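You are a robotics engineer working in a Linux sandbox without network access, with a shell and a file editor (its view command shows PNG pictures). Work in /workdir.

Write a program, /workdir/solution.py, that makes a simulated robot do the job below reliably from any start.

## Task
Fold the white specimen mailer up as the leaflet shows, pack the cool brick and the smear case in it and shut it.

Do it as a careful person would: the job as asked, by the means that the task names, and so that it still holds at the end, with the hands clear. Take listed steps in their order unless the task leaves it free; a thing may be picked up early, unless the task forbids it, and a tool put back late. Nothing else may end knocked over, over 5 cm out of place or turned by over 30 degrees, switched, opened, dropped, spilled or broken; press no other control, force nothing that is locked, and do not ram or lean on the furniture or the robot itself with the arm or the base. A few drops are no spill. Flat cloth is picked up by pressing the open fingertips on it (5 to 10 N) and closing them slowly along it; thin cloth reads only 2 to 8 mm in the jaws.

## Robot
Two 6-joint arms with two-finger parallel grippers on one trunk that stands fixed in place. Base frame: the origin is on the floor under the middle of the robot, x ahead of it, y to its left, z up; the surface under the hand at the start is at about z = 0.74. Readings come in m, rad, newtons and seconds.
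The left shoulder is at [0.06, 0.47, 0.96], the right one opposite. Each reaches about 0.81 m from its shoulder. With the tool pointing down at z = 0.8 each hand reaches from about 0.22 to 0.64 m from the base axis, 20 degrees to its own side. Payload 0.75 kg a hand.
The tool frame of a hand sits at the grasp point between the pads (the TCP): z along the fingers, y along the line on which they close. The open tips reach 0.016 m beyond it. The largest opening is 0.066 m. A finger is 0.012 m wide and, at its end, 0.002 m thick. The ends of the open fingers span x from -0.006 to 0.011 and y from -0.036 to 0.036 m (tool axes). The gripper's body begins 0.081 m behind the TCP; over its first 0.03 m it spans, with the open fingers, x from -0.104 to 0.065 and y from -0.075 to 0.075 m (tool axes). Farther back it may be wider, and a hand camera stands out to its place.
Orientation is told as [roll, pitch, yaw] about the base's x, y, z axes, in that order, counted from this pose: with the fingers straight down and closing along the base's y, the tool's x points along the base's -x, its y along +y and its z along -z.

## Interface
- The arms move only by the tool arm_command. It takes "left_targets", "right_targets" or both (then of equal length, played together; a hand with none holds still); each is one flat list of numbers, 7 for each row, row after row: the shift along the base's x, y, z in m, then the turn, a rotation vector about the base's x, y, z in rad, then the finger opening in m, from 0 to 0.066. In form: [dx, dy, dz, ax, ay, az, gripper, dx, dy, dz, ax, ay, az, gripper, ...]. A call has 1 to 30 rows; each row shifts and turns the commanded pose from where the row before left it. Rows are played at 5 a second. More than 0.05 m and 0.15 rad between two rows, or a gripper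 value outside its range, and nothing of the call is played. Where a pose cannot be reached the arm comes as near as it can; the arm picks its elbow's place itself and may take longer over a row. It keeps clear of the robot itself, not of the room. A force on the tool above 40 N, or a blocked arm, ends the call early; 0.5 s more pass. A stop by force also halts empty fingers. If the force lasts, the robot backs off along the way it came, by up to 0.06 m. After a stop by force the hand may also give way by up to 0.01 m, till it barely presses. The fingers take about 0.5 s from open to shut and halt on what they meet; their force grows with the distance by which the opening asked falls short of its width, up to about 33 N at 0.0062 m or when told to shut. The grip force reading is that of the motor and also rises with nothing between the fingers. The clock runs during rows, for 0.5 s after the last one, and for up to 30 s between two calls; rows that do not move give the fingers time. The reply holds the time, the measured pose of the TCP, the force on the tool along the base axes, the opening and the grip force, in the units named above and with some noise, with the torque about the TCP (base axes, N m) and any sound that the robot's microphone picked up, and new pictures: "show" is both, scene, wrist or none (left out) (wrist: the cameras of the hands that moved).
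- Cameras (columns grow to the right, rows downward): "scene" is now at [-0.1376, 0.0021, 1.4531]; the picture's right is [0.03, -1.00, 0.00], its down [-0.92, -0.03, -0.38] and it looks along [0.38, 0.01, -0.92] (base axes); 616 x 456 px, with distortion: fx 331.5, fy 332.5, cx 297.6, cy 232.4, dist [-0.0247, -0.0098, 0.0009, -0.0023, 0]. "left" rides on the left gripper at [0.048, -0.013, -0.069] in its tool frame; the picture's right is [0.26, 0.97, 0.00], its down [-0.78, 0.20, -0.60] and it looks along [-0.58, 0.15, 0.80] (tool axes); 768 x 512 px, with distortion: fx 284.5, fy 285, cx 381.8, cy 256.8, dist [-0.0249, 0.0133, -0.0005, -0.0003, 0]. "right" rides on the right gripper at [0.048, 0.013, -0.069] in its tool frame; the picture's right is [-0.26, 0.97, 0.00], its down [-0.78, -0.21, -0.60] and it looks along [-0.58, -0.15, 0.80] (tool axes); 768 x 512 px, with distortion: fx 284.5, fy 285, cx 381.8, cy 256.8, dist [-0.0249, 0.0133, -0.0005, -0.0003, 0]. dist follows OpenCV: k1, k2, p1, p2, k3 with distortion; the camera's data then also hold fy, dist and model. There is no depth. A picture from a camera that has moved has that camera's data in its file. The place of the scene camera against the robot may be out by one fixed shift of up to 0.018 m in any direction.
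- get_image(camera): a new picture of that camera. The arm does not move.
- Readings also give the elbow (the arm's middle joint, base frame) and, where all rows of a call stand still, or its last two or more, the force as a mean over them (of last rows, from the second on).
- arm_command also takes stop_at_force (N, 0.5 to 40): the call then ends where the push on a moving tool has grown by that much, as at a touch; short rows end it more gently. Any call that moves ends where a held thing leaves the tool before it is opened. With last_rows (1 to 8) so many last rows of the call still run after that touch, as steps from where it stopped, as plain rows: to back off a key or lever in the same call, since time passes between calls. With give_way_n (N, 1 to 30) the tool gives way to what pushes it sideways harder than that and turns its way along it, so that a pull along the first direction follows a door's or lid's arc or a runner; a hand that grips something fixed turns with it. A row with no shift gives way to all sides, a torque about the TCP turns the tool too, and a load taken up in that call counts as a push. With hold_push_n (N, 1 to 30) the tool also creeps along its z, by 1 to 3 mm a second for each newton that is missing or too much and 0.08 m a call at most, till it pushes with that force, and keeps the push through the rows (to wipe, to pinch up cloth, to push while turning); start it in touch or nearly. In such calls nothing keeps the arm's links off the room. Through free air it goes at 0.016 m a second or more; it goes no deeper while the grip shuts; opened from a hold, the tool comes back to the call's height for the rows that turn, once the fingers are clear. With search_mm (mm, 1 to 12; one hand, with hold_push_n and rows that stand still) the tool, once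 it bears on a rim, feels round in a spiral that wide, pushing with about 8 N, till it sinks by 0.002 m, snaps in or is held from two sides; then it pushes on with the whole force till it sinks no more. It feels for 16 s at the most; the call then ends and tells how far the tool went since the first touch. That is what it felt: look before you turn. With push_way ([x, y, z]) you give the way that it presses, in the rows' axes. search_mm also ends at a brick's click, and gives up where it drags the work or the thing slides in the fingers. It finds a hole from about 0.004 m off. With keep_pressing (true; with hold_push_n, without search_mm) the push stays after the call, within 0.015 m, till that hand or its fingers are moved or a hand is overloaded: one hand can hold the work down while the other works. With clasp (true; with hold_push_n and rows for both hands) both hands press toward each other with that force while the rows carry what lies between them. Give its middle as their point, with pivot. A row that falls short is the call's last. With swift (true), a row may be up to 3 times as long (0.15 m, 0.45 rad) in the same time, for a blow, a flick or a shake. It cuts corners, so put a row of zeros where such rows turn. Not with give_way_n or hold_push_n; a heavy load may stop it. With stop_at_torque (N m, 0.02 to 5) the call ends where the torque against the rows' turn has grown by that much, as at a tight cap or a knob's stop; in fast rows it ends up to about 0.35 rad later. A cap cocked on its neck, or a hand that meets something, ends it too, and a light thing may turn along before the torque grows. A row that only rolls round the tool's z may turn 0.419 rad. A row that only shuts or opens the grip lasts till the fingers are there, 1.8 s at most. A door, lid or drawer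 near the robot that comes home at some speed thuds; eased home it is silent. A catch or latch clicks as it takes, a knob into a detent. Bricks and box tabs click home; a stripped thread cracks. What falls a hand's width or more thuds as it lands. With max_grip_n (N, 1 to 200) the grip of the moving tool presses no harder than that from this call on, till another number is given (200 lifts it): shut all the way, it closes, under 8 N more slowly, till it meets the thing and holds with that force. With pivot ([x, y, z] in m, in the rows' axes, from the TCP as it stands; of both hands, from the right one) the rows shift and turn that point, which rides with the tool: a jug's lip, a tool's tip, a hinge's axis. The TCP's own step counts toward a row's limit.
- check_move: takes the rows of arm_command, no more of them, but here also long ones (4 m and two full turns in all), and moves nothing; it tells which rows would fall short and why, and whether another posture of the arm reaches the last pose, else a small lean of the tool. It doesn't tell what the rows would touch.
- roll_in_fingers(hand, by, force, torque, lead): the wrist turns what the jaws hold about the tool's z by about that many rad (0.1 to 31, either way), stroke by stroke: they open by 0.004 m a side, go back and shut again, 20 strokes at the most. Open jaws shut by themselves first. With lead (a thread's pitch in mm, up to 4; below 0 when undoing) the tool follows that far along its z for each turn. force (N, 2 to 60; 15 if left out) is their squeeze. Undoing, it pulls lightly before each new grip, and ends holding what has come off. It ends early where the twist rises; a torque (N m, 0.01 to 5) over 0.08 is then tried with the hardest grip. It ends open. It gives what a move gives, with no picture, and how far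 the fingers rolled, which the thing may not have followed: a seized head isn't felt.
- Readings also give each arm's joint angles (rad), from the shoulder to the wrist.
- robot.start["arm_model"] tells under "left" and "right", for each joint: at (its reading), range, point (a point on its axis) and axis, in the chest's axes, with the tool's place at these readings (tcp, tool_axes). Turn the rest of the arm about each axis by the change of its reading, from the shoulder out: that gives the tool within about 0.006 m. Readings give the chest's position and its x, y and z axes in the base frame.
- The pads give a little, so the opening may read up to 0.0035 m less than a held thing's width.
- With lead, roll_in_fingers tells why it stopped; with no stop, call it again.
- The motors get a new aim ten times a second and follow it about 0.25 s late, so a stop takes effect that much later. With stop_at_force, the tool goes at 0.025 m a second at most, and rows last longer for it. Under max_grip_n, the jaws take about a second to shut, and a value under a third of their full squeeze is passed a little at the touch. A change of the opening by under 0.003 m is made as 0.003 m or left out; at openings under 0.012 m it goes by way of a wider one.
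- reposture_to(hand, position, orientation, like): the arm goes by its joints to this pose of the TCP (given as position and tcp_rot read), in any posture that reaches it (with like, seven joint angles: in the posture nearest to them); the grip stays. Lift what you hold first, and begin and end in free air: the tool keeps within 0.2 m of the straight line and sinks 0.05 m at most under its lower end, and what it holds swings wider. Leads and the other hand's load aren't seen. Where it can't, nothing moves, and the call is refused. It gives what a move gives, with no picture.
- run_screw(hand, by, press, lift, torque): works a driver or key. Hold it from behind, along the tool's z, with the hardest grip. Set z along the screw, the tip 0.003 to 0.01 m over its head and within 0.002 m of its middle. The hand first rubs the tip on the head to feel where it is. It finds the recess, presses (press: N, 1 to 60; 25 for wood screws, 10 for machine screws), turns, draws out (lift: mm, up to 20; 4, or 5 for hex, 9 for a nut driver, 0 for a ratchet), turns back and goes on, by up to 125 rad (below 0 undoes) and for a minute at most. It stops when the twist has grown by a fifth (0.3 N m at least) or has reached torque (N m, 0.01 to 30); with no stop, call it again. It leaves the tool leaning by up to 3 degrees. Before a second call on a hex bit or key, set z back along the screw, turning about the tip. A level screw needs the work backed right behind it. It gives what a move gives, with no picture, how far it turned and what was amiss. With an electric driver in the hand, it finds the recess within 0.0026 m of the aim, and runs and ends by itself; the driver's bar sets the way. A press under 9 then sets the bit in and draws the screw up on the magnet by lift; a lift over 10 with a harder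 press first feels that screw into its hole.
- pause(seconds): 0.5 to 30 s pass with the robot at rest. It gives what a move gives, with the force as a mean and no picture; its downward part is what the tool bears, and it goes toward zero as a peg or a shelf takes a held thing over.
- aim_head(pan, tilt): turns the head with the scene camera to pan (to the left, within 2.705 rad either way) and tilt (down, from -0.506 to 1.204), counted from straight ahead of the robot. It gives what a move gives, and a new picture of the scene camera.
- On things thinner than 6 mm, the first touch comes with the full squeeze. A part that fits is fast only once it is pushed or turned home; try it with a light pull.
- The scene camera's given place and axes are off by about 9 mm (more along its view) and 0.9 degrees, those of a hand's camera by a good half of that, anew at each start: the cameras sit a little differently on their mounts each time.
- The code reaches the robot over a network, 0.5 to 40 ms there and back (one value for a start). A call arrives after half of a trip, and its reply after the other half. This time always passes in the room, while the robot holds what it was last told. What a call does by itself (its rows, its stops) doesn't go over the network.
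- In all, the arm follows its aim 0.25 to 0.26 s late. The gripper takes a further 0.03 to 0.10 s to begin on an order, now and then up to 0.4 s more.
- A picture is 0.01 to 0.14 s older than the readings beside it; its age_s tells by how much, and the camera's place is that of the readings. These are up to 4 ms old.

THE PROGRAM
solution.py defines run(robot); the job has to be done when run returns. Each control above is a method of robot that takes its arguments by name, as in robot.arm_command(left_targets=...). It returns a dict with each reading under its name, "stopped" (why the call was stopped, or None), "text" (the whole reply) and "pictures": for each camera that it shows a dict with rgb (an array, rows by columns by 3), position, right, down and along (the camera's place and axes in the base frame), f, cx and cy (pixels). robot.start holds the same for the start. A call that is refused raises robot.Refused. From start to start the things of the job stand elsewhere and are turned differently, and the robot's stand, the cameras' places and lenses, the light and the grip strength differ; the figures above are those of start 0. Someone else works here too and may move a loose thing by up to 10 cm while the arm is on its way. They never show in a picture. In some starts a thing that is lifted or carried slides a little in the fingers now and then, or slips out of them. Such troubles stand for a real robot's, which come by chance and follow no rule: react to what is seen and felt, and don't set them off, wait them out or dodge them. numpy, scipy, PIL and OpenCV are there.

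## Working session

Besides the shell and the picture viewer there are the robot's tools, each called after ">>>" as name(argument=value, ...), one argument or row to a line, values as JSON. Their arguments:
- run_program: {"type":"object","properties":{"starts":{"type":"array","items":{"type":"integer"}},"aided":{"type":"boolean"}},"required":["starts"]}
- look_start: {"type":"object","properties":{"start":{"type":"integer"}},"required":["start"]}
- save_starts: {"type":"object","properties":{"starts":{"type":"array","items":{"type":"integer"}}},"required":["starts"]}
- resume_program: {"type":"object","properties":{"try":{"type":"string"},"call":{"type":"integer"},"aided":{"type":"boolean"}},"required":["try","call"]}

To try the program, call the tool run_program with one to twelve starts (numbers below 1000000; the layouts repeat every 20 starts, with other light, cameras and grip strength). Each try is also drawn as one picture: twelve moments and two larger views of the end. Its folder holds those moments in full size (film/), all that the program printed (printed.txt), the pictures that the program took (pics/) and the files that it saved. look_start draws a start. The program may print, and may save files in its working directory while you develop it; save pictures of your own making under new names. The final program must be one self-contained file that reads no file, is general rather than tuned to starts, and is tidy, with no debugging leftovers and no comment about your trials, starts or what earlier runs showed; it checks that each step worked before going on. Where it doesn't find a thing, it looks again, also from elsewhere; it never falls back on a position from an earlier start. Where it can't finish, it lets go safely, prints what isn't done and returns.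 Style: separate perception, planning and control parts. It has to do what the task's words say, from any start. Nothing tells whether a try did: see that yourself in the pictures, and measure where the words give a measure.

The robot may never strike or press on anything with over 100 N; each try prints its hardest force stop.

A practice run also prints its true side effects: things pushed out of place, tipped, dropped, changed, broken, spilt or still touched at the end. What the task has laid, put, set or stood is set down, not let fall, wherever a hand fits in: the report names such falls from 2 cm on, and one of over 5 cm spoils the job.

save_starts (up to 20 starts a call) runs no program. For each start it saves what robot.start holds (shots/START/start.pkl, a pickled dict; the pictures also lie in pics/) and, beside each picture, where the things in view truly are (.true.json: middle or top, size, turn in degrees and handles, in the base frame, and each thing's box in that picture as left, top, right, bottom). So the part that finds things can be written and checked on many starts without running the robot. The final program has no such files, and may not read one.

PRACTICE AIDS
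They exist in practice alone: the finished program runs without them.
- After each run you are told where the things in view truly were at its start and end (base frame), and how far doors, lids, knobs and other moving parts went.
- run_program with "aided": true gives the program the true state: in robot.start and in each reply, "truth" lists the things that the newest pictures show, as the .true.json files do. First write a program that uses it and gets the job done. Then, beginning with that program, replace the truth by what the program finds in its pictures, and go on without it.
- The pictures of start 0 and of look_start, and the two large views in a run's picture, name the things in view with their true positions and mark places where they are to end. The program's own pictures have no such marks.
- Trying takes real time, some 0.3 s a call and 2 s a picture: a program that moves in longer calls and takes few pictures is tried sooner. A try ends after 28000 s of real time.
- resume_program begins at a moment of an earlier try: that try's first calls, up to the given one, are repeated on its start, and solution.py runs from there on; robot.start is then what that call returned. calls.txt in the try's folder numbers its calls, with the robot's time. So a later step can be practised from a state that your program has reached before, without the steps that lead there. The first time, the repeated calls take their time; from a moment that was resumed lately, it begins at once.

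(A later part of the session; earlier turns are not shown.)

```bash
cd /workdir && cat src/d_plan.py src/e_job.py
```

```text
# ======================================================================================
# Planning
# ======================================================================================

def rpy_pose(position, roll, pitch, yaw):
    return Pose(position, rot_z(yaw) @ rot_y(pitch) @ rot_x(roll) @ FINGERS_DOWN)


def parked(hand):
    return rpy_pose((0.30, 0.40 * SIDE[hand], 1.0), 0, 0, 0)


def attitude(lean_u, lean_v, yaw):
    """Fingers down, turned by `yaw`, with the wrist leaning toward u and v; all in degrees.

    At no yaw the fingers close along v and the camera is on the robot's side.
    """
    return rot_vec(np.radians([-lean_v, lean_u, 0])) @ rot_z(np.radians(yaw)) @ FINGERS_DOWN


def lowest_corner(R, opening=0.0, outward=None):
    """The lowest corner of the fingertips (tool frame); of one pad only if the way `outward` to it is given."""
    sides = (1, -1) if outward is None else (np.sign(R[:, 1] @ outward),)
    across = opening / 2 + (TIP_THICKNESS if outward is None else 0)
    corners = np.array([(x, s * across, TIP[2]) for x in TIP_EDGES for s in sides])
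    return corners[np.argmin(corners @ R[2])]


def placed(point, R, contact=TIP):
    """The tool pose that has `contact` (tool frame) at `point`."""
    return Pose(np.asarray(point, float) - R @ contact, R)


def survey_poses(hand, blank):
    """Hand poses from which the camera sees the blank, in postures that differ in every joint."""
    s = SIDE[hand]
    shift = np.clip(s * blank.p[1], -0.02, 0.12)
    spots = [(0.30, 0.10, 0.93, 0, 0, 0.5), (0.33, 0.08, 0.92, -0.6, 0, 0), (0.30, 0.08, 0.84, -0.15, -0.3, -0.3),
             (0.36, 0.24, 0.87, -0.55, 0, -1.57), (0.33, 0.15, 0.96, 0.1, 0.2, -1.57),
             (0.44, 0.17, 0.90, -0.2, 0.3, -2.1), (0.42, 0.11, 0.92, -0.35, 0, -2.8)]
    return [rpy_pose((x, s * (y + shift), z), s * roll, pitch, s * yaw) for x, y, z, roll, pitch, yaw in spots]


def touching(point, R, opening=0.0):
    """The tool pose with the middle of the fingertips over `point` and their lowest corner at its height."""
    pose = placed(point, R)
    return pose.shifted((0, 0, point[2] - (pose @ lowest_corner(R, opening))[2]))


def ease(hand, pose):
    """How far an arm stays from its limits at a pose."""
    q = inverse(hand, pose)
    return -1.0 if q is None else min(joint_margin(q), q[4] - 0.1, q[2] - 0.3)


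def best_grip(hand, pose):
    """The hand's pose in the frame of a flat block: across its upper half, leaning along it where the arm can."""
    def comfort(grip):
        return min(0.25, *(ease(hand, (pose @ grip).shifted((0, 0, z))) for z in (0, 0.07)))

    s = SIDE[hand]
    return max((Pose(R=rot_z(turn)) @ touching(mm(0, 0, 6), attitude(0, lean * s, -90 * s), OPEN)
                for lean in (16, 24, 8, 3) for turn in (-np.pi / 2, np.pi / 2)), key=comfort)


# ---- keeping clear ----

PLATFORM_FRONT, PLATFORM_TOP = 0.201, 0.848
LEAFLET_FOOT, LEAFLET_LEAN, LEAFLET_TOP = 0.60, np.radians(29), 1.02
FOREARM_RADIUS = 0.045


class Solid:
    """A convex part of the hand, spanned by boxes that are given as ranges of x, y and z in mm."""

    def __init__(self, *boxes):
        corners = mm(*[(a, b, c) for x, y, z in boxes for a in x for b in y for c in z])
        hull = ConvexHull(corners)
        self.planes = np.unique(hull.equations.round(7), axis=0)
        edges = {tuple(sorted(face[[k, k - 1]])) for face in hull.simplices for k in range(3)}
        skin = np.vstack([np.linspace(corners[a], corners[b], int(np.linalg.norm(corners[a] - corners[b]) / 0.025) + 2)
                          for a, b in edges])
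        self.skin = np.unique(skin.round(4), axis=0)

    def distances(self, points):
        return (points @ self.planes[:, :3].T + self.planes[:, 3]).max(1)

    def last_exit(self, points, way):
        """How far the points must go that way till the last of them has left the solid."""
        rate = self.planes[:, :3] @ way + 1e-9
        crossing = -(points @ self.planes[:, :3].T + self.planes[:, 3]) / rate
        entry, leaving = crossing[:, rate < 0].max(1), crossing[:, rate > 0].min(1)
        return leaving[entry < leaving].max(initial=0.0)


@lru_cache(None)
def hand_solids(hand, opening_mm):
    half, lens = opening_mm / 2, -13 * SIDE[hand]
    sections = (((-2, 9), 2, 16.5), ((-17, 17), 20, -20), ((-24, 25), 30, -40), ((-25, 25), 40, -81))
    fingers = [Solid(*[(x, (s * half, s * (half + thick)), (z,)) for x, thick, z in sections]) for s in (1, -1)]
    return fingers + [Solid(((-35, 22), (-75, 75), (-81, -120))),
                      Solid(((-120, -57), (-21, 21), (-87, -135)), ((-30,), (-21, 21), (-100, -135))),
                      Solid(((36, 65), (lens - 16, lens + 16), (-62, -110)), ((20,), (lens - 16, lens + 16), (-81, -110))),
                      Solid(((-38, 38), (-38, 38), (-120, -235)))]


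def hand_skin(hand, tool, opening):
    return tool @ np.vstack([solid.skin for solid in hand_solids(hand, round(opening / MM))])


def against(angles, name, spot, R, opening=0.0, finger=None):
    """The tool pose with a fingertip at `spot` (u, v in mm) of a panel's outer face, backed off till it only touches.

    All is in the mailer's frame. With an open hand, `finger` points from its middle to the finger that touches.
    """
    panel = panel_poses(angles)[name]
    outward = -panel.R[:, 2]
    sides = (1, -1) if finger is None else (int(np.sign(R[:, 1] @ finger)),)
    tips = np.array([(x, s * (opening / 2 + y), TIP[2]) for x in TIP_EDGES for s in sides for y in (0, TIP_THICKNESS)])
    pose = placed(panel @ mm(*spot, 0), R, tips.mean(0))
    points = pose.inverse() @ (panel @ (panel_points(name) * (1, 1, 0)))
    fingers = hand_solids("left", round(opening / MM))
    depths = [fingers[(1 - s) // 2].last_exit(points, -R.T @ outward) for s in sides]
    return pose.shifted(max(*depths, ((tips.mean(0) - tips) @ R.T @ outward).max()) * outward)


def under_edge(angles, name, spot, R, opening, finger, depth=0.0):
    """The tool pose with one pad on the lower rim of a panel at `spot`, `depth` from the pad's tip."""
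    return placed(panel_poses(angles)[name] @ mm(*spot, 0), R, lowest_corner(R, opening, finger) - (0, 0, depth))


def wing_pinch(back, lid, twist=0, wing=0, front=0, depth=30, ramp=0, opening=CARD):
    """The right hand's pose round the lid's right wing, with the mailer tipped over its front crease by `front`."""
    poses = panel_poses({"back": back, "lid": lid, "right wing": wing, "front": front})
    pad = np.array([TIP[0], -opening / 2, TIP[2] - depth * MM])
    pose = poses["front"].inverse() @ poses["right wing"] @ placed(mm(178, -136.6, 0), attitude(0, ramp - 90, 0), pad)
    return pose @ Pose(R=rot_z(np.radians(twist)))


def front_push(angle, lean, opening):
    """The right hand's pose with its near pad on the outside of the front wall."""
    wall, R = panel_poses({"front": angle})["front"], rot_y(np.radians(lean)) @ attitude(0, -12, 90)
    corner = lowest_corner(R, opening, (-1, 0, 0))
    pose, side = placed(wall @ mm(-101, 40, 0), R, corner), np.sign(corner[1])
    overlap = side * (pose.inverse() @ (wall @ mm(-114.7, 40, 0)))[1] - opening / 2
    return pose.shifted(max(overlap, 0) * side * R[:, 1])


def flap_angles(side, outer, top, inner):
    return {f"{side} outer": outer, f"{side} top": top, f"{side} inner": inner}


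def between(knots, parts):
    """The rows of a table with evenly spaced rows put in."""
    knots = np.array(knots, float)
    return np.vstack([knots[:1]] + [np.linspace(a, b, parts + 1)[1:] for a, b in zip(knots, knots[1:])])


class Room:
    """What a hand must keep clear of: the furniture, the given points, and the other hand."""

    def __init__(self, hand, points, other_joints, other_opening):
        self.hand = hand
        other = hand_skin(OTHER[hand], forward(OTHER[hand], other_joints), other_opening)
        self.points = np.vstack([points, other])
        self.margins = np.r_[np.full(len(points), CARD / 2), np.full(len(other), 12 * MM)]

    def gap(self, q, opening):
        tool, joints, _ = arm_chain(self.hand, q)
        x, _, z = hand_skin(self.hand, tool, opening).T
        leaflet = (LEAFLET_FOOT - x) * np.cos(LEAFLET_LEAN) + (z - TABLE_Z) * np.sin(LEAFLET_LEAN)
        gaps = [z.min() - TABLE_Z, np.maximum(x - PLATFORM_FRONT, z - PLATFORM_TOP).min(),
                np.maximum(leaflet, z - LEAFLET_TOP).min()]
        elbow, forearm = joints[2], joints[3] - joints[2]
        along = np.clip((self.points - elbow) @ forearm / FOREARM ** 2, 0, 1)
        gaps.append(np.linalg.norm(self.points - elbow - along[:, None] * forearm, axis=1).min() - FOREARM_RADIUS)
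        local = tool.inverse() @ self.points
        near = np.linalg.norm(local - (0, 0, -0.1), axis=1) < 0.19
        if near.any():
            gaps += [(solid.distances(local[near]) - self.margins[near]).min()
                     for solid in hand_solids(self.hand, round(opening / MM))]
        return min(gaps)


def joint_line(start, end):
    """Joint angles from `start` (left out) to `end`, one row apart."""
    count = 1 + int(np.max(np.abs(end - start) / (0.05, 0.06, 0.08, 0.12, 0.1, 0.12)))
    return list(np.linspace(start, end, count + 1)[1:])


def plan_transit(room, start, end, opening):
    """The shortest of several joint paths from `start` to `end` that keeps well clear of everything."""
    hand = room.hand

    def escapes(q):
        pose = forward(hand, q)
        shifts = [(0, 0, rise) for rise in (0.04, 0.09, 0.16)]
        shifts += [-back * pose.R[:, 2] for back in (0.05, 0.11)]
        shifts += [(-back, SIDE[hand] * out, rise) for back in (0, 0.05) for out, rise in ((0.08, 0.08), (0.15, 0.14))]
        found = [inverse(hand, pose.shifted(shift)) for shift in shifts]
        return [[]] + [[via] for via in found if via is not None and joint_margin(via) > 0.08 and via[4] > 0.2]

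    ends = [(forward(hand, q).p, room.gap(q, opening)) for q in (start, end)]
    known = {}

    def spare(a, b):
        """By how much the line from a to b has more room than is asked for; less is asked near the path's ends."""
        key = a.tobytes() + b.tobytes()
        if key not in known:
            known[key] = 0.0
            for q in joint_line(a, b):
                place = forward(hand, q).p
                asked = min([18 * MM] + [gap - 3 * MM + 0.15 * np.linalg.norm(place - p) for p, gap in ends])
                known[key] = min(known[key], room.gap(q, opening) - asked)
                if known[key] < -12 * MM:
                    break
        return known[key]

    aside = inverse(hand, parked(hand))
    routes = [[start, *out, *middle, *back, end] for out in escapes(start) for back in escapes(end) for middle in ([], [aside])]
    routes.sort(key=lambda route: sum(len(joint_line(a, b)) + 2 for a, b in zip(route, route[1:])))
    best, most = None, -12 * MM
    for route in routes:
        least = 0.0
        for a, b in zip(route, route[1:]):
            least = min(least, spare(a, b))
            if least <= most:
                break
        if least > most:
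            best, most = route, least
        if most >= 0:
            break
    if best is None:
        raise Unfinished(f"no free way for the {hand} hand")
    return [start] + [q for a, b in zip(best, best[1:]) for q in joint_line(a, b)]


# ======================================================================================
# The job
# ======================================================================================

PRYING_PLACE = (0.305, 0.02, np.radians(-15))
FOLDING_PLACE = (0.41, 0.0, 0.0)


class Workbench:
    """The rig together with what is known of the things on the table, and the basic moves."""

    def __init__(self, rig):
        self.rig = rig
        self.mailer = None
        self.items = [Item("cool brick", mm(100, 52, 16)), Item("smear case", mm(84, 40, 16))]

    def room(self, hand):
        things = [thing for thing in [self.mailer, *self.items] if thing is not None and thing.pose is not None]
        points = np.vstack([np.zeros((0, 3))] + [thing.points() for thing in things])
        other = OTHER[hand]
        return Room(hand, points, self.rig.joints(other), self.rig.arms[other].width)

    def move(self, hand, pose, opening=None):
        """Takes a hand through free air to a pose."""
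        arm = self.rig.arms[hand]
        opening = arm.grip if opening is None else opening
        end = inverse(hand, pose)
        if end is None or joint_margin(end) < 0.04:
            raise Unfinished(f"the {hand} hand cannot reach {np.round(pose.p, 3)}")
        path = plan_transit(self.room(hand), self.rig.joints(hand), end, max(opening, arm.width))
        if not self.rig.swing(hand, path, opening):
            raise Unfinished(f"the {hand} hand was stopped on its way")

    def lead(self, hand, poses, step_mm, pushes=None, openings=None, free=False):
        """Leads one hand through poses given in the mailer's frame, as are the pushes."""
        frame = self.mailer.pose
        return self.rig.follow({hand: [frame @ pose for pose in poses]}, None if openings is None else {hand: openings},
                               step_mm * MM, free, None if pushes is None else {hand: np.array(pushes) @ frame.R.T})

    def wait(self, seconds):
        self.rig.take(self.rig.robot.pause(seconds=seconds))

    def slide(self, hand, *shifts, opening=None):
        """Shifts a hand in straight lines through free air, each shift counted from where it is now."""
        start = self.rig.goal(hand)
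        self.rig.follow({hand: [start.shifted(shift) for shift in shifts]},
                        None if opening is None else {hand: opening}, step=12 * MM, free=True)

    def land(self, poses, force):
        """Sets fingertips down from just above and presses with them."""
        self.rig.follow({hand: [pose.shifted(mm(0, 0, 5))] for hand, pose in poses.items()}, step=6 * MM, free=True)
        self.rig.follow({hand: [pose] * 3 for hand, pose in poses.items()}, step=2 * MM,
                        pushes={hand: [(0, 0, -1), (0, 0, -force / 2), (0, 0, -force)] for hand in poses})

    def hold(self, hand, u, v, R, opening=0.0, force=14):
        """Holds the mailer down at a point of a panel that lies flat."""
        pose = touching(mm(u, v, CARD / MM), R, opening)
        self.move(hand, (self.mailer.pose @ pose).shifted(mm(0, 0, 25)), opening)
        self.land({hand: self.mailer.pose @ pose}, force)

    def brace(self, hand, push, force=14):
        """What a holding hand must push with to stay put against the other's push: its arm is soft sideways."""
        sideways = unit(np.cross((0, 0, 1), self.rig.goal(hand).p - shoulder(hand)))
        return -0.45 * (push @ sideways) * sideways + (0, 0, -force)

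    def lift_off(self, *hands):
        start = {hand: self.rig.tool(hand) for hand in hands}
        self.rig.follow({hand: [self.rig.goal(hand), start[hand].shifted(mm(0, 0, 4)), start[hand].shifted(mm(0, 0, 25))]
                         for hand in hands}, step=10 * MM, free=True)

    # ---- loose things ----

    def pick(self, hand, item):
        rig = self.rig
        grip = best_grip(hand, item.pose)
        self.move(hand, (item.pose @ grip).shifted(mm(0, 0, 70)), OPEN)
        self.find(item, hand)
        grasp = item.pose @ grip
        rig.follow({hand: [grasp.shifted(mm(0, 0, 25))]}, step=12 * MM, free=True)
        rig.follow({hand: [grasp]}, step=5 * MM, free=True)
        rig.grip({hand: 0.0}, rows=2, max_grip_n=14)
        held, item.pose = grip.inverse(), None
        self.slide(hand, mm(0, 0, 60))
        return held

    def put(self, hand, item, held, pose):
        rig = self.rig
        goal = pose @ held.inverse()
        self.move(hand, goal.shifted(mm(0, 0, 50)))
        rig.follow({hand: [goal.shifted(mm(0, 0, 6))]}, step=10 * MM, free=True)
        rig.follow({hand: [goal]}, step=2 * MM)
        rig.grip({hand: OPEN}, rows=3, max_grip_n=200)
        item.pose = pose
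        self.slide(hand, mm(0, 0, 50))

    def set_aside(self, item):
        hand = "left" if item.pose.p[1] > 0 else "right"
        held = self.pick(hand, item)
        turn = np.round(yaw_of(self.rig.tool(hand) @ held) / (np.pi / 2)) * np.pi / 2
        self.put(hand, item, held, table_pose(0.36, 0.47 * SIDE[hand], turn))

    # ---- the mailer ----

    def drag(self, place):
        """Drags the mailer to a place with a fingertip of each hand on its side flaps."""
        rig = self.rig
        spots = {hand: touching(mm(30, 125 * s, CARD / MM), attitude(8, 15 * s, 90 * s)) for hand, s in SIDE.items()}
        for _ in range(4):
            start, goal = self.mailer.pose, table_pose(*place, self.mailer.pose.p[2])
            distance, turn = start.gap(goal)
            if distance < 8 * MM and turn < 0.05:
                return
            for hand in HANDS:
                self.move(hand, (start @ spots[hand]).shifted(mm(0, 0, 25)), 0.0)
            self.land({hand: start @ spots[hand] for hand in HANDS}, 7)
            pull = {hand: 3 * unit((goal @ spots[hand]).p - (start @ spots[hand]).p) for hand in HANDS}
            rig.follow({hand: [start.toward(goal, share) @ spots[hand] for share in (0.02, 0.33, 0.66, 1, 1)] for hand in HANDS},
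                       step=5 * MM, pushes={hand: [pull[hand] + (0, 0, -7)] * 4 + [(0, 0, -4)] for hand in HANDS})
            self.lift_off(*HANDS)
            self.mailer.pose = goal
            self.measure()
```

```bash
cd /workdir && cat src/f_fold.py
```

```text
class Job(Workbench):
    """The steps of the leaflet."""

    def note(self, *args):
        pass

    def survey(self):
        """Finds the flat blank and uses it to calibrate the arms and the cameras."""
        rig = self.rig
        for hand in HANDS:
            self.move(hand, parked(hand))
        rig.take(rig.robot.aim_head(pan=0.0, tilt=0.95))
        view = rig.look("scene")
        middle = table_pose(0.35, 0, 0)
        _, du, dv, turn, _ = match_blank(view, middle, 0.3, np.radians(np.arange(-60, 61, 4)))
        blank = middle @ table_pose(du, dv, turn, 0)
        sightings = [Sighting(view, blank)]
        for hand in HANDS:
            for pose in survey_poses(hand, blank):
                self.move(hand, pose, OPEN)
                rig.grip({hand: OPEN}, rows=2)
                sightings.append(Sighting(rig.look(hand), blank))
            self.move(hand, parked(hand))
        blank, strain = rig.calibration.solve([s for s in sightings if s.good], blank)
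        self.mailer = Mailer(blank)
        for arm in rig.arms.values():
            arm.restart()

    # ---- front and back walls ----

    def pry_lid(self):
        """Buckles the lid up by pushing on the rim of its right wing, so that the wing stays off the table."""
        rig = self.rig
        R, spot, outward = attitude(8, -22, 70), mm(211, -108, 0), rot_z(-0.34)[:, 0]
        corner = lowest_corner(R, OPEN, (1, 0, 0))

        def rim(back):
            return panel_poses({"back": back, "lid": min(0.8 * back, 10 + 0.2 * back)})["lid"] @ spot

        def push(back):
            return 10 * unit(mm(56.5, -40, 0) - rim(back))

        beside = placed(spot + 6 * MM * outward, R, corner)
        self.move("right", self.mailer.pose @ beside.shifted(mm(0, 0, 30)), OPEN)
        self.hold("left", -8, 10, attitude(-5, 22, 90))
        frame, holder = self.mailer.pose, rig.goal("left")
        self.land({"right": frame @ beside}, 3)
        rig.follow({"right": [frame @ placed(spot, R, corner)] * 2, "left": [holder]}, step=2 * MM,
                   pushes={"right": frame.R @ push(0) + (0, 0, -3), "left": self.brace("left", frame.R @ push(0))})
        arc = (3, 6, 10, 15, 20)
        self.lead("right", [placed(rim(back), R, corner) for back in arc], 5, [push(back) for back in arc])
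        self.note("pried")
        top = rig.goal("right")
        rig.follow({"right": [top.shifted(frame.R @ shift) for shift in mm((0, 0, 0), (22, -8, 0), (25, -45, 0))],
                    "left": [holder]}, step=6 * MM, pushes={"left": (0, 0, -14)}, free=["right"])
        self.mailer.angles.update(back=4, lid=3)

    def take_wing(self):
        """Scoops the raised wing up with the lower finger, pinches it and creases the back wall."""
        def tip(v, z):
            return placed(mm(178, v, z), attitude(0, -58, 0), mm(3.5, -33, 16.5))

        self.move("right", self.mailer.pose @ tip(-152, 25), OPEN)
        self.lead("right", [tip(-146, 8)], 8, free=True)
        self.lead("right", [tip(-143, 2.5)], 3, free=True)
        self.lead("right", [tip(-123, 2.5)], 4)
        scoop = [(5, 12, 5, 17, 25, 66), (12, 15, 8, 20, 15, 66), (20, 18, 10, 25, 8, 66), (26, 18, 10, 30, 0, 26),
                 (32, 16, 8, 30, 0, 8)]
        self.lead("right", [wing_pinch(back, lid, 0, wing, 0, depth, ramp, width * MM)
                            for back, lid, wing, depth, ramp, width in scoop], 5, openings=[row[-1] * MM for row in scoop])
        self.rig.grip({"right": 0.0})
        self.note("pinched")
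        self.lead("right", [wing_pinch(back, 6, twist) for back, twist in ((45, 10), (55, 25), (65, 30), (76, 30))], 6)
        self.wait(8)
        self.lead("right", [wing_pinch(60, 6, 10), wing_pinch(45, 6)], 6)
        self.mailer.angles.update(back=42, lid=6)
        self.lift_off("left")

    def carry(self, place):
        """Slides the mailer to a place by its pinched wing."""
        start, goal = self.mailer.pose, table_pose(*place, self.mailer.pose.p[2])
        pinch = wing_pinch(44, 6)
        raised = pinch.shifted(mm(0, 0, 2))
        self.rig.follow({"right": [start @ raised, goal @ raised, goal @ pinch]}, step=8 * MM)
        self.mailer.pose = goal

    def start_front(self):
        """Holds the front wall on the table and tips the rest of the mailer up, which creases that wall."""
        self.hold("left", -78, -20, attitude(-22, 10, -90))
        self.lead("right", [wing_pinch(44, 6, twist, front=front)
                            for front, twist in ((10, 5), (20, 5), (35, 10), (45, 10), (53, 12), (63, 12))], 8)
        self.note("tipped")
        self.wait(12)
        self.lead("right", [wing_pinch(44, 6, front=front) for front in (55, 45, 35)], 8)
        self.lift_off("left")
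        self.mailer.angles["front"] = 38
        self.move("left", rpy_pose((0.30, 0.30, 0.98), 0, 0, -1.2))
        self.lead("right", [wing_pinch(44, 6, front=front) for front in (25, 12, 0)], 8)
        self.mailer.angles.update(front=32, back=44)

    def press_home(self, hand, pose, push):
        """Presses till the hand has sunk to the pose, since card gives way slowly, and lets the crease take."""
        for harder in np.arange(1.0, 2.3, 0.12):
            self.lead(hand, [pose], 2, [harder * np.array(push)])
            self.wait(1.5)
            if self.rig.tool(hand).p[2] < (self.mailer.pose @ pose).p[2] + 1.5 * MM:
                break
        self.note("home", harder)
        self.lead(hand, [pose], 2, [0.6 * harder * np.array(push)])
        self.wait(8)
        self.note("held")

    def fold_back(self, deepest=150):
        """Presses the back wall far over with the upright lid, so that it springs back to square."""
        self.lead("right", [wing_pinch(70, 6, 5), wing_pinch(100, 6, 5), wing_pinch(120, 0, 20)], 7)
        knots = [(127, -16, 16, 12), (134, -35, 10, 9), (141, -50, 5, 7)]
        self.lead("right", [wing_pinch(*row[:3]) for row in knots], 3, [(0, 0, -row[3]) for row in knots])
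        self.press_home("right", wing_pinch(deepest, -50), (0, 0, -8))
        self.lead("right", [wing_pinch(*row) for row in ((135, -45), (115, -38), (92, -28))], 8)
        self.leave_wing()
        self.mailer.angles.update({"back": 89, "lid": -30, "left back ear": -20, "right back ear": -20})

    def leave_wing(self):
        self.rig.grip({"right": 0.05})
        self.slide("right", self.mailer.pose.R @ mm(0, -45, 0), self.mailer.pose.R @ mm(-30, -70, 40))

    def fold_front(self, deepest=150):
        """Pushes the front wall far over, so that it springs back to square."""
        start = self.mailer.angles["front"]
        first = front_push(start, -16, 0.056)
        self.move("right", self.mailer.pose @ first.shifted(mm(-8, 0, 25)), 0.056)
        self.lead("right", [first.shifted(mm(-8, 0, 0)), first.shifted(mm(-2, 0, 0))], 6, free=True)
        knots = [(angle, -18, 0.056, 4, angle) for angle in (36, 50, 65, 80, 95) if angle > start]
        knots += [(110, -22, 0.05, 4, 115), (125, -25, 0.04, 5, 135), (138, -28, 0.035, 8, 152)]
        self.lead("right", [front_push(*row[:3]) for row in knots], 5,
                  [force * rot_y(np.radians(way))[:, 2] for *_, force, way in knots], [row[2] for row in knots])
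        self.press_home("right", front_push(deepest, -28, 0.035), (2.6, 0, -9.7))
        self.lead("right", [front_push(*row, 0.035) for row in ((125, -25), (110, -22), (95, -20), (75, -20))], 10)
        self.slide("right", mm(0, 0, 40))
        self.mailer.angles.update({"front": 89, "left front ear": -20, "right front ear": -20})

    def square_walls(self):
        """Nudges both walls upright again: folding the ears in leaves them leaning out."""
        first = front_push(76, -12, 0.05)
        self.move("right", self.mailer.pose @ first.shifted(mm(-5, 0, 25)), 0.05)
        self.lead("right", [first.shifted(mm(-5, 0, 0))], 6, free=True)
        self.lead("right", [front_push(93, -12, 0.05)], 3, [(1.5, 0, 0)])
        self.note("front")
        self.lead("right", [first, first.shifted(mm(0, 0, 30))], 8, free=True)
        lid = self.mailer.angles["lid"]
        around = wing_pinch(self.mailer.angles["back"], lid, opening=0.0)
        self.move("right", self.mailer.pose @ around @ Pose(mm(0, 0, -50)), 0.05)
        self.lead("right", [around], 8, free=True)
        self.lead("right", [wing_pinch(92, lid + 12, opening=0.05)], 4)
        self.note("back")
        self.lead("right", [wing_pinch(90, lid, opening=0.0)], 8, free=True)
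        self.leave_wing()
        self.mailer.angles.update(front=89, back=89)

    # ---- ears ----

    EAR_SWEEPS = {
        "back": ((78, 139), [(-38, 12, 54, 90), (-10, 3, 48, 90), (25, -6, 42, 90), (50, -14, 26, 85), (75, -24, 12, 80), (100, -31, 5, 85),
                             (130, -33, 3, 90), (156, -33, 3, 90)]),
        "front": ((-80, 140), [(-38, 2, 45, 90), (30, 0, 45, 90), (70, 0, 38, 90), (100, 0, 22, 90), (130, 0, 8, 90),
                               (156, 0, 3, 90)]),
    }

    def fold_ear(self, hand, wall):
        """Sweeps an ear far in with a fingertip, so that it springs back to square."""
        s, ear = SIDE[hand], f"{hand} {wall} ear"
        (u, v), knots = self.EAR_SWEEPS[wall]

        def touch(angle, lean_u, lean_v, yaw):
            return against({**self.mailer.angles, ear: angle}, ear, (u, s * v), attitude(lean_u, s * lean_v, -s * yaw))

        path = [touch(*row) for row in between(knots, 3)]
        self.move(hand, self.mailer.pose @ path[0] @ Pose(mm(0, 0, -40)), 0.0)
        self.lead(hand, path[:1], 8, free=True)
        self.lead(hand, path[1:], 5)
        self.wait(10)
        self.note(ear)
        back = touch(110, *knots[-1][1:])
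        self.lead(hand, [touch(135, *knots[-1][1:]), back, back @ Pose(mm(0, 0, -50))], 10, free=True)
        self.mailer.angles[ear] = 90

    # ---- side walls ----

    def pry_flap(self, hand):
        """Buckles a side flap up by pushing on its end, so that the end stays off the table."""
        s, inner = SIDE[hand], f"{hand} inner"
        out, R = np.array([0, s, 0.0]), attitude(0, 18 * s, 0)

        def rim(outer, rest):
            return under_edge(flap_angles(hand, outer, rest / 2, rest / 2), inner, (0, s * 220.4), R, 0.04, out)

        def push(outer, rest):
            return 7 * unit(s * mm(0, 98, 0) - rim(outer, rest) @ lowest_corner(R, 0.04, out))

        beside = self.mailer.pose @ rim(0, 0).shifted(mm(0, 7 * s, 1))
        self.move(hand, beside.shifted(mm(0, 0, 20)), 0.04)
        self.land({hand: beside}, 2)
        self.lead(hand, [rim(0, 0).shifted(mm(0, 0, 1))] * 3, 2, [(0, -6 * s, -2)])
        arc = ((2, 3), (4, 9), (6, 16), (5, 24), (3, 32), (1, 40), (0, 48))
        self.lead(hand, [rim(*row) for row in arc], 3, [push(*row) for row in arc])
        self.wait(3)
        self.note("pried")
        self.lead(hand, [rim(*arc[-1]), rim(*arc[-1]).shifted(0.03 * out)], 6, free=True)
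        self.mailer.angles.update(flap_angles(hand, 0, 14, 3))

    def raise_flap(self, hand):
        """Slips a finger under the flap's end and lifts the outer wall up against the ears."""
        s, inner = SIDE[hand], f"{hand} inner"
        out, R = np.array([0, s, 0.0]), attitude(0, 42 * s, 0)

        def tip(v, z):
            return placed(mm(0, s * v, z), R, lowest_corner(R, 0.04, out))

        def touch(*angles):
            return against(flap_angles(hand, *angles), inner, (-5, s * 308), R, 0.04, out)

        self.lead(hand, [tip(240, 25), tip(230, 8)], 8, free=True)
        self.lead(hand, [tip(228, 3)], 3, free=True)
        self.lead(hand, [tip(205, 3)], 3, [-2 * out])
        self.lead(hand, [touch(*row) for row in ((5, 18, 6), (20, 20, 8), (40, 21, 9), (55, 21, 9), (70, 21, 9), (85, 21, 9),
                                                 (90, 26, 12), (90, 36, 15))], 7)
        self.note("up")
        self.wait(5)
        self.lead(hand, [touch(*row) for row in ((85, 24, 7), (60, 22, 5), (35, 18, 3))], 12, free=True)
        self.slide(hand, -0.03 * self.rig.goal(hand).R[:, 2])
        self.mailer.angles.update(flap_angles(hand, 48, 24, 6))

    def roll_flap(self, hand):
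        """Rolls the inner wall over and down with one finger while the other backs the outer wall."""
        s, inner = SIDE[hand], f"{hand} inner"
        inward, lean_u = np.array([0, -s, 0.0]), -18

        def touch(outer, top, bend, lean):
            return against(flap_angles(hand, outer, top, bend), inner, (-12, s * 308), attitude(lean_u, s * lean, 0), 0.056, inward)

        def astride(v, z, outside, lean=0):
            R, opening = attitude(lean_u, s * lean, 0), (outside - v) * MM / np.cos(np.radians(lean))
            return placed(mm(-12, s * v, z), R, lowest_corner(R, opening, inward)), opening

        path = [touch(*row) for row in ((35, 18, 3, 15), (60, 24, 8, 15), (88, 25, 9, 15), (90, 38, 15, 15), (90, 55, 15, 15),
                                        (90, 70, 15, 10))]
        self.move(hand, self.mailer.pose @ path[0].shifted(mm(0, 0, 25)), 0.056)
        self.lead(hand, path[:1], 8, free=True)
        self.lead(hand, path[1:], 6)
        self.note("over")
        poses, openings = zip(*[astride(*row) for row in (
            (47, 54, 100.6, 8), (52, 38, 101, 5), (55, 24, 104), (55, 14, 104), (57, 6, 104), (68, 6, 102), (76, 6, 101),
            (85, 6, 100))])
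        self.lead(hand, poses, 3, openings=openings)
        self.note("down")

    def latch_flap(self, hand):
        """Squeezes the double wall lightly and strokes it downward till both tabs have clicked into their slots."""
        def stroke(z):
            return placed(mm(-5, SIDE[hand] * 95, z), attitude(-18, 0, 0))

        self.rig.sounds.clear()
        for squeeze in (8, 11, 14):
            self.lead(hand, [stroke(30)], 6, openings=[0.016], free=True)
            self.rig.grip({hand: 0.0}, max_grip_n=squeeze)
            self.lead(hand, [stroke(21)], 2, [(0, 0, -0.8 * squeeze)])
            self.lead(hand, [self.mailer.pose.inverse() @ self.rig.tool(hand)], 4)
            self.rig.grip({hand: 0.02}, max_grip_n=200)
            self.note("stroked")
            if self.rig.sounds.count("click") >= 2:
                break
        self.slide(hand, mm(0, 0, 55))
        self.mailer.angles.update(flap_angles(hand, 90, 81, 99))

    def fold_side(self, hand):
        s = SIDE[hand]
        self.hold(OTHER[hand], -15, -s * 38, attitude(0, -s * 22, -s * 90))
        self.pry_flap(hand)
        self.raise_flap(hand)
        self.roll_flap(hand)
        self.latch_flap(hand)
        self.lift_off(OTHER[hand])
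        self.move(OTHER[hand], parked(OTHER[hand]))

    # ---- packing ----

    def pack(self, item, level):
        """Lays an item in the middle of the mailer, `level` above the table, with its length from side to side."""
        rig, hand = self.rig, "left" if item.pose.p[1] > 0 else "right"
        held = self.pick(hand, item)
        width = rig.arms[hand].width
        tool = max((table_pose(-MM, 0, turn, level) @ held.inverse() for turn in (-np.pi / 2, np.pi / 2)),
                   key=lambda pose: -SIDE[hand] * pose.R[1, 2])
        self.move(hand, self.mailer.pose @ tool.shifted(mm(-8, 0, 85)))
        self.lead(hand, [tool.shifted(mm(-4, 0, 45)), tool.shifted(mm(0, 0, 8))], 8, free=True)
        self.note("above")
        self.lead(hand, [tool], 2)
        self.note("down")
        rig.grip({hand: width + 7 * MM}, max_grip_n=200)
        self.lead(hand, [tool.shifted(mm(0, 0, 30)), tool.shifted(mm(-8, 0, 75))], 8, free=True)
        item.pose = self.mailer.pose @ table_pose(0, 0, np.pi / 2, level)
        self.move(hand, parked(hand))

    # ---- the lid ----

    def pinch_wall(self, hand):
        """Holds the mailer by its side wall."""
        pose = placed(mm(-22, SIDE[hand] * 95, 32), attitude(-28, 0, 0))
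        self.move(hand, self.mailer.pose @ pose @ Pose(mm(0, 0, -55)), 0.034)
        self.lead(hand, [pose], 8, free=True)
        self.rig.grip({hand: 0.0})
        self.lead(hand, [pose], 2, [(0, 0, -8)])

    def let_go_wall(self, hand):
        self.lead(hand, [self.mailer.pose.inverse() @ self.rig.tool(hand)], 4)
        self.rig.grip({hand: 0.03})
        self.slide(hand, -0.055 * self.rig.goal(hand).R[:, 2])

    def turn_flap(self, hand, name, grip, deepest, rest):
        """Pinches a flap of the lid with the hand at `grip` (in the flat blank) and turns it about its crease."""
        def pinch(angle):
            return panel_poses({**self.mailer.angles, name: angle})[name] @ grip

        start, away = self.mailer.angles[name], Pose(mm(0, 0, -55))
        self.move(hand, self.mailer.pose @ pinch(start) @ away, 0.06)
        self.lead(hand, [pinch(start)], 8, free=True)
        self.rig.grip({hand: 0.0})
        self.note("pinched")
        self.lead(hand, [pinch(angle) for angle in np.linspace(start, deepest, 9)[1:]], 8)
        self.wait(6)
        self.note("turned")
        self.lead(hand, [pinch(angle) for angle in np.linspace(deepest, rest, 4)[1:]], 10)
        self.rig.grip({hand: 0.03})
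        self.lead(hand, [pinch(rest) @ away], 10, free=True)
        self.mailer.angles[name] = rest

    def fold_tuck(self, hand):
        s = SIDE[hand]
        grip = placed(mm(243, s * 50, 1.4), rot_z(np.radians(-30 * s)) @ attitude(0, 90 * s, 180))
        self.turn_flap(hand, "tuck", grip, 115, 66)

    def fold_wing(self, hand, deepest=156):
        """Turns a wing in, then squeezes it far over toward the lid, so that it springs back to square."""
        s, wing = SIDE[hand], f"{hand} wing"
        grip = placed(mm(162, s * 111, 1.4), rot_z(np.radians(-46 * s)) @ attitude(0, 90 * s, 0))
        self.turn_flap(hand, wing, grip, 104, 58)
        self.note("let go")
        lid, R = panel_poses(self.mailer.angles)["lid"], attitude(0, 90 * s, 0)

        def pad(v, z, opening):
            return lid @ placed(mm(178, s * v, z), R, TIP + (0, np.sign(R[2, 1]) * opening * MM / 2, 0))

        def go(knots, step, free=False):
            self.lead(hand, [pad(*row) for row in knots], step, openings=[row[2] * MM for row in knots], free=free)

        squeezed = 2 + 49.4 * np.sin(np.radians(deepest))
        self.move(hand, self.mailer.pose @ pad(150, 26, 60), 0.06)
        go([(125, 26, 60)], 8, True)
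        go([(105, 28, 60), (92, 34, 60), (78, 36, 56), (50, 33, 45), (36, 31, 38)], 5)
        self.note("swept")
        go([(36, squeezed, squeezed)], 3)
        self.wait(6)
        self.note("squeezed")
        go([(36, 45, 48), (45, 61, 66), (45, 61, 66), (150, 61, 66)], 8, True)
        self.mailer.angles[wing] = 92

    def shut_lid(self, hand):
        """Pulls the lid down with one finger while the other turns the tuck flap in behind the front wall."""
        s, other = SIDE[hand], OTHER[hand]
        holder = touching(mm(0, -s * 93.5, 61.5), attitude(0, -s * 55, 0))
        self.move(other, self.mailer.pose @ holder.shifted(mm(0, -s * 5, 22)), 0.0)
        self.land({other: self.mailer.pose @ holder}, 18)

        def hand_attitude(lid, tilt):
            return rot_y(np.radians(-tilt)) @ attitude(0, s * np.interp(lid, (0, 50), (35, 6)), -s * 90)

        def pull(lid, tilt, opening=OPEN, at=202):
            angles = {**self.mailer.angles, "lid": lid}
            return against(angles, "lid", (at, 0), hand_attitude(lid, tilt), opening, (1, 0, 0))

        def astride(lid, tuck, depth):
            poses = panel_poses({**self.mailer.angles, "lid": lid, "tuck": tuck})
            behind, before = poses["lid"] @ mm(202, 0, 0), poses["tuck"] @ mm(224.4 + depth, 0, 0)
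            across = behind - before
            R, opening = hand_attitude(lid, np.degrees(np.arctan2(across[2], across[0]))), np.linalg.norm(across)
            return placed(before, R, lowest_corner(R, opening, (-1, 0, 0))), opening

        start = self.mailer.angles["lid"]
        first = pull(start - 10, 0)
        self.move(hand, self.mailer.pose @ first @ Pose(mm(0, 0, -70)), OPEN)
        self.lead(hand, [first], 8, free=True)
        for part in ((0, 15, 30), (45, 56)):
            self.lead(hand, [pull(lid, 0) for lid in part], 6)
            self.note("lid", part[-1])
        for part in (((56, 70, 36), (56, 85, 36)), ((56, 100, 36), (56, 114, 36)), ((62, 112, 32), (69, 106, 26))):
            poses, openings = zip(*[astride(*row) for row in part])
            self.lead(hand, poses, 4, openings=openings)
            self.note("tuck", part[-1])
        self.lead(hand, [pull(71, 15, 0.06), pull(80, 10, 0.06, 208)], 5, openings=[0.06])
        self.note("in")
        self.lift_off(other)
        self.lead(hand, [pull(91, 5, 0.06, 212)] * 2, 4, [(0, 0, -4), (0, 0, -10)])
        self.wait(4)
        self.note("pressed")
        self.lift_off(hand)
        self.mailer.angles.update(lid=90, tuck=90)
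```

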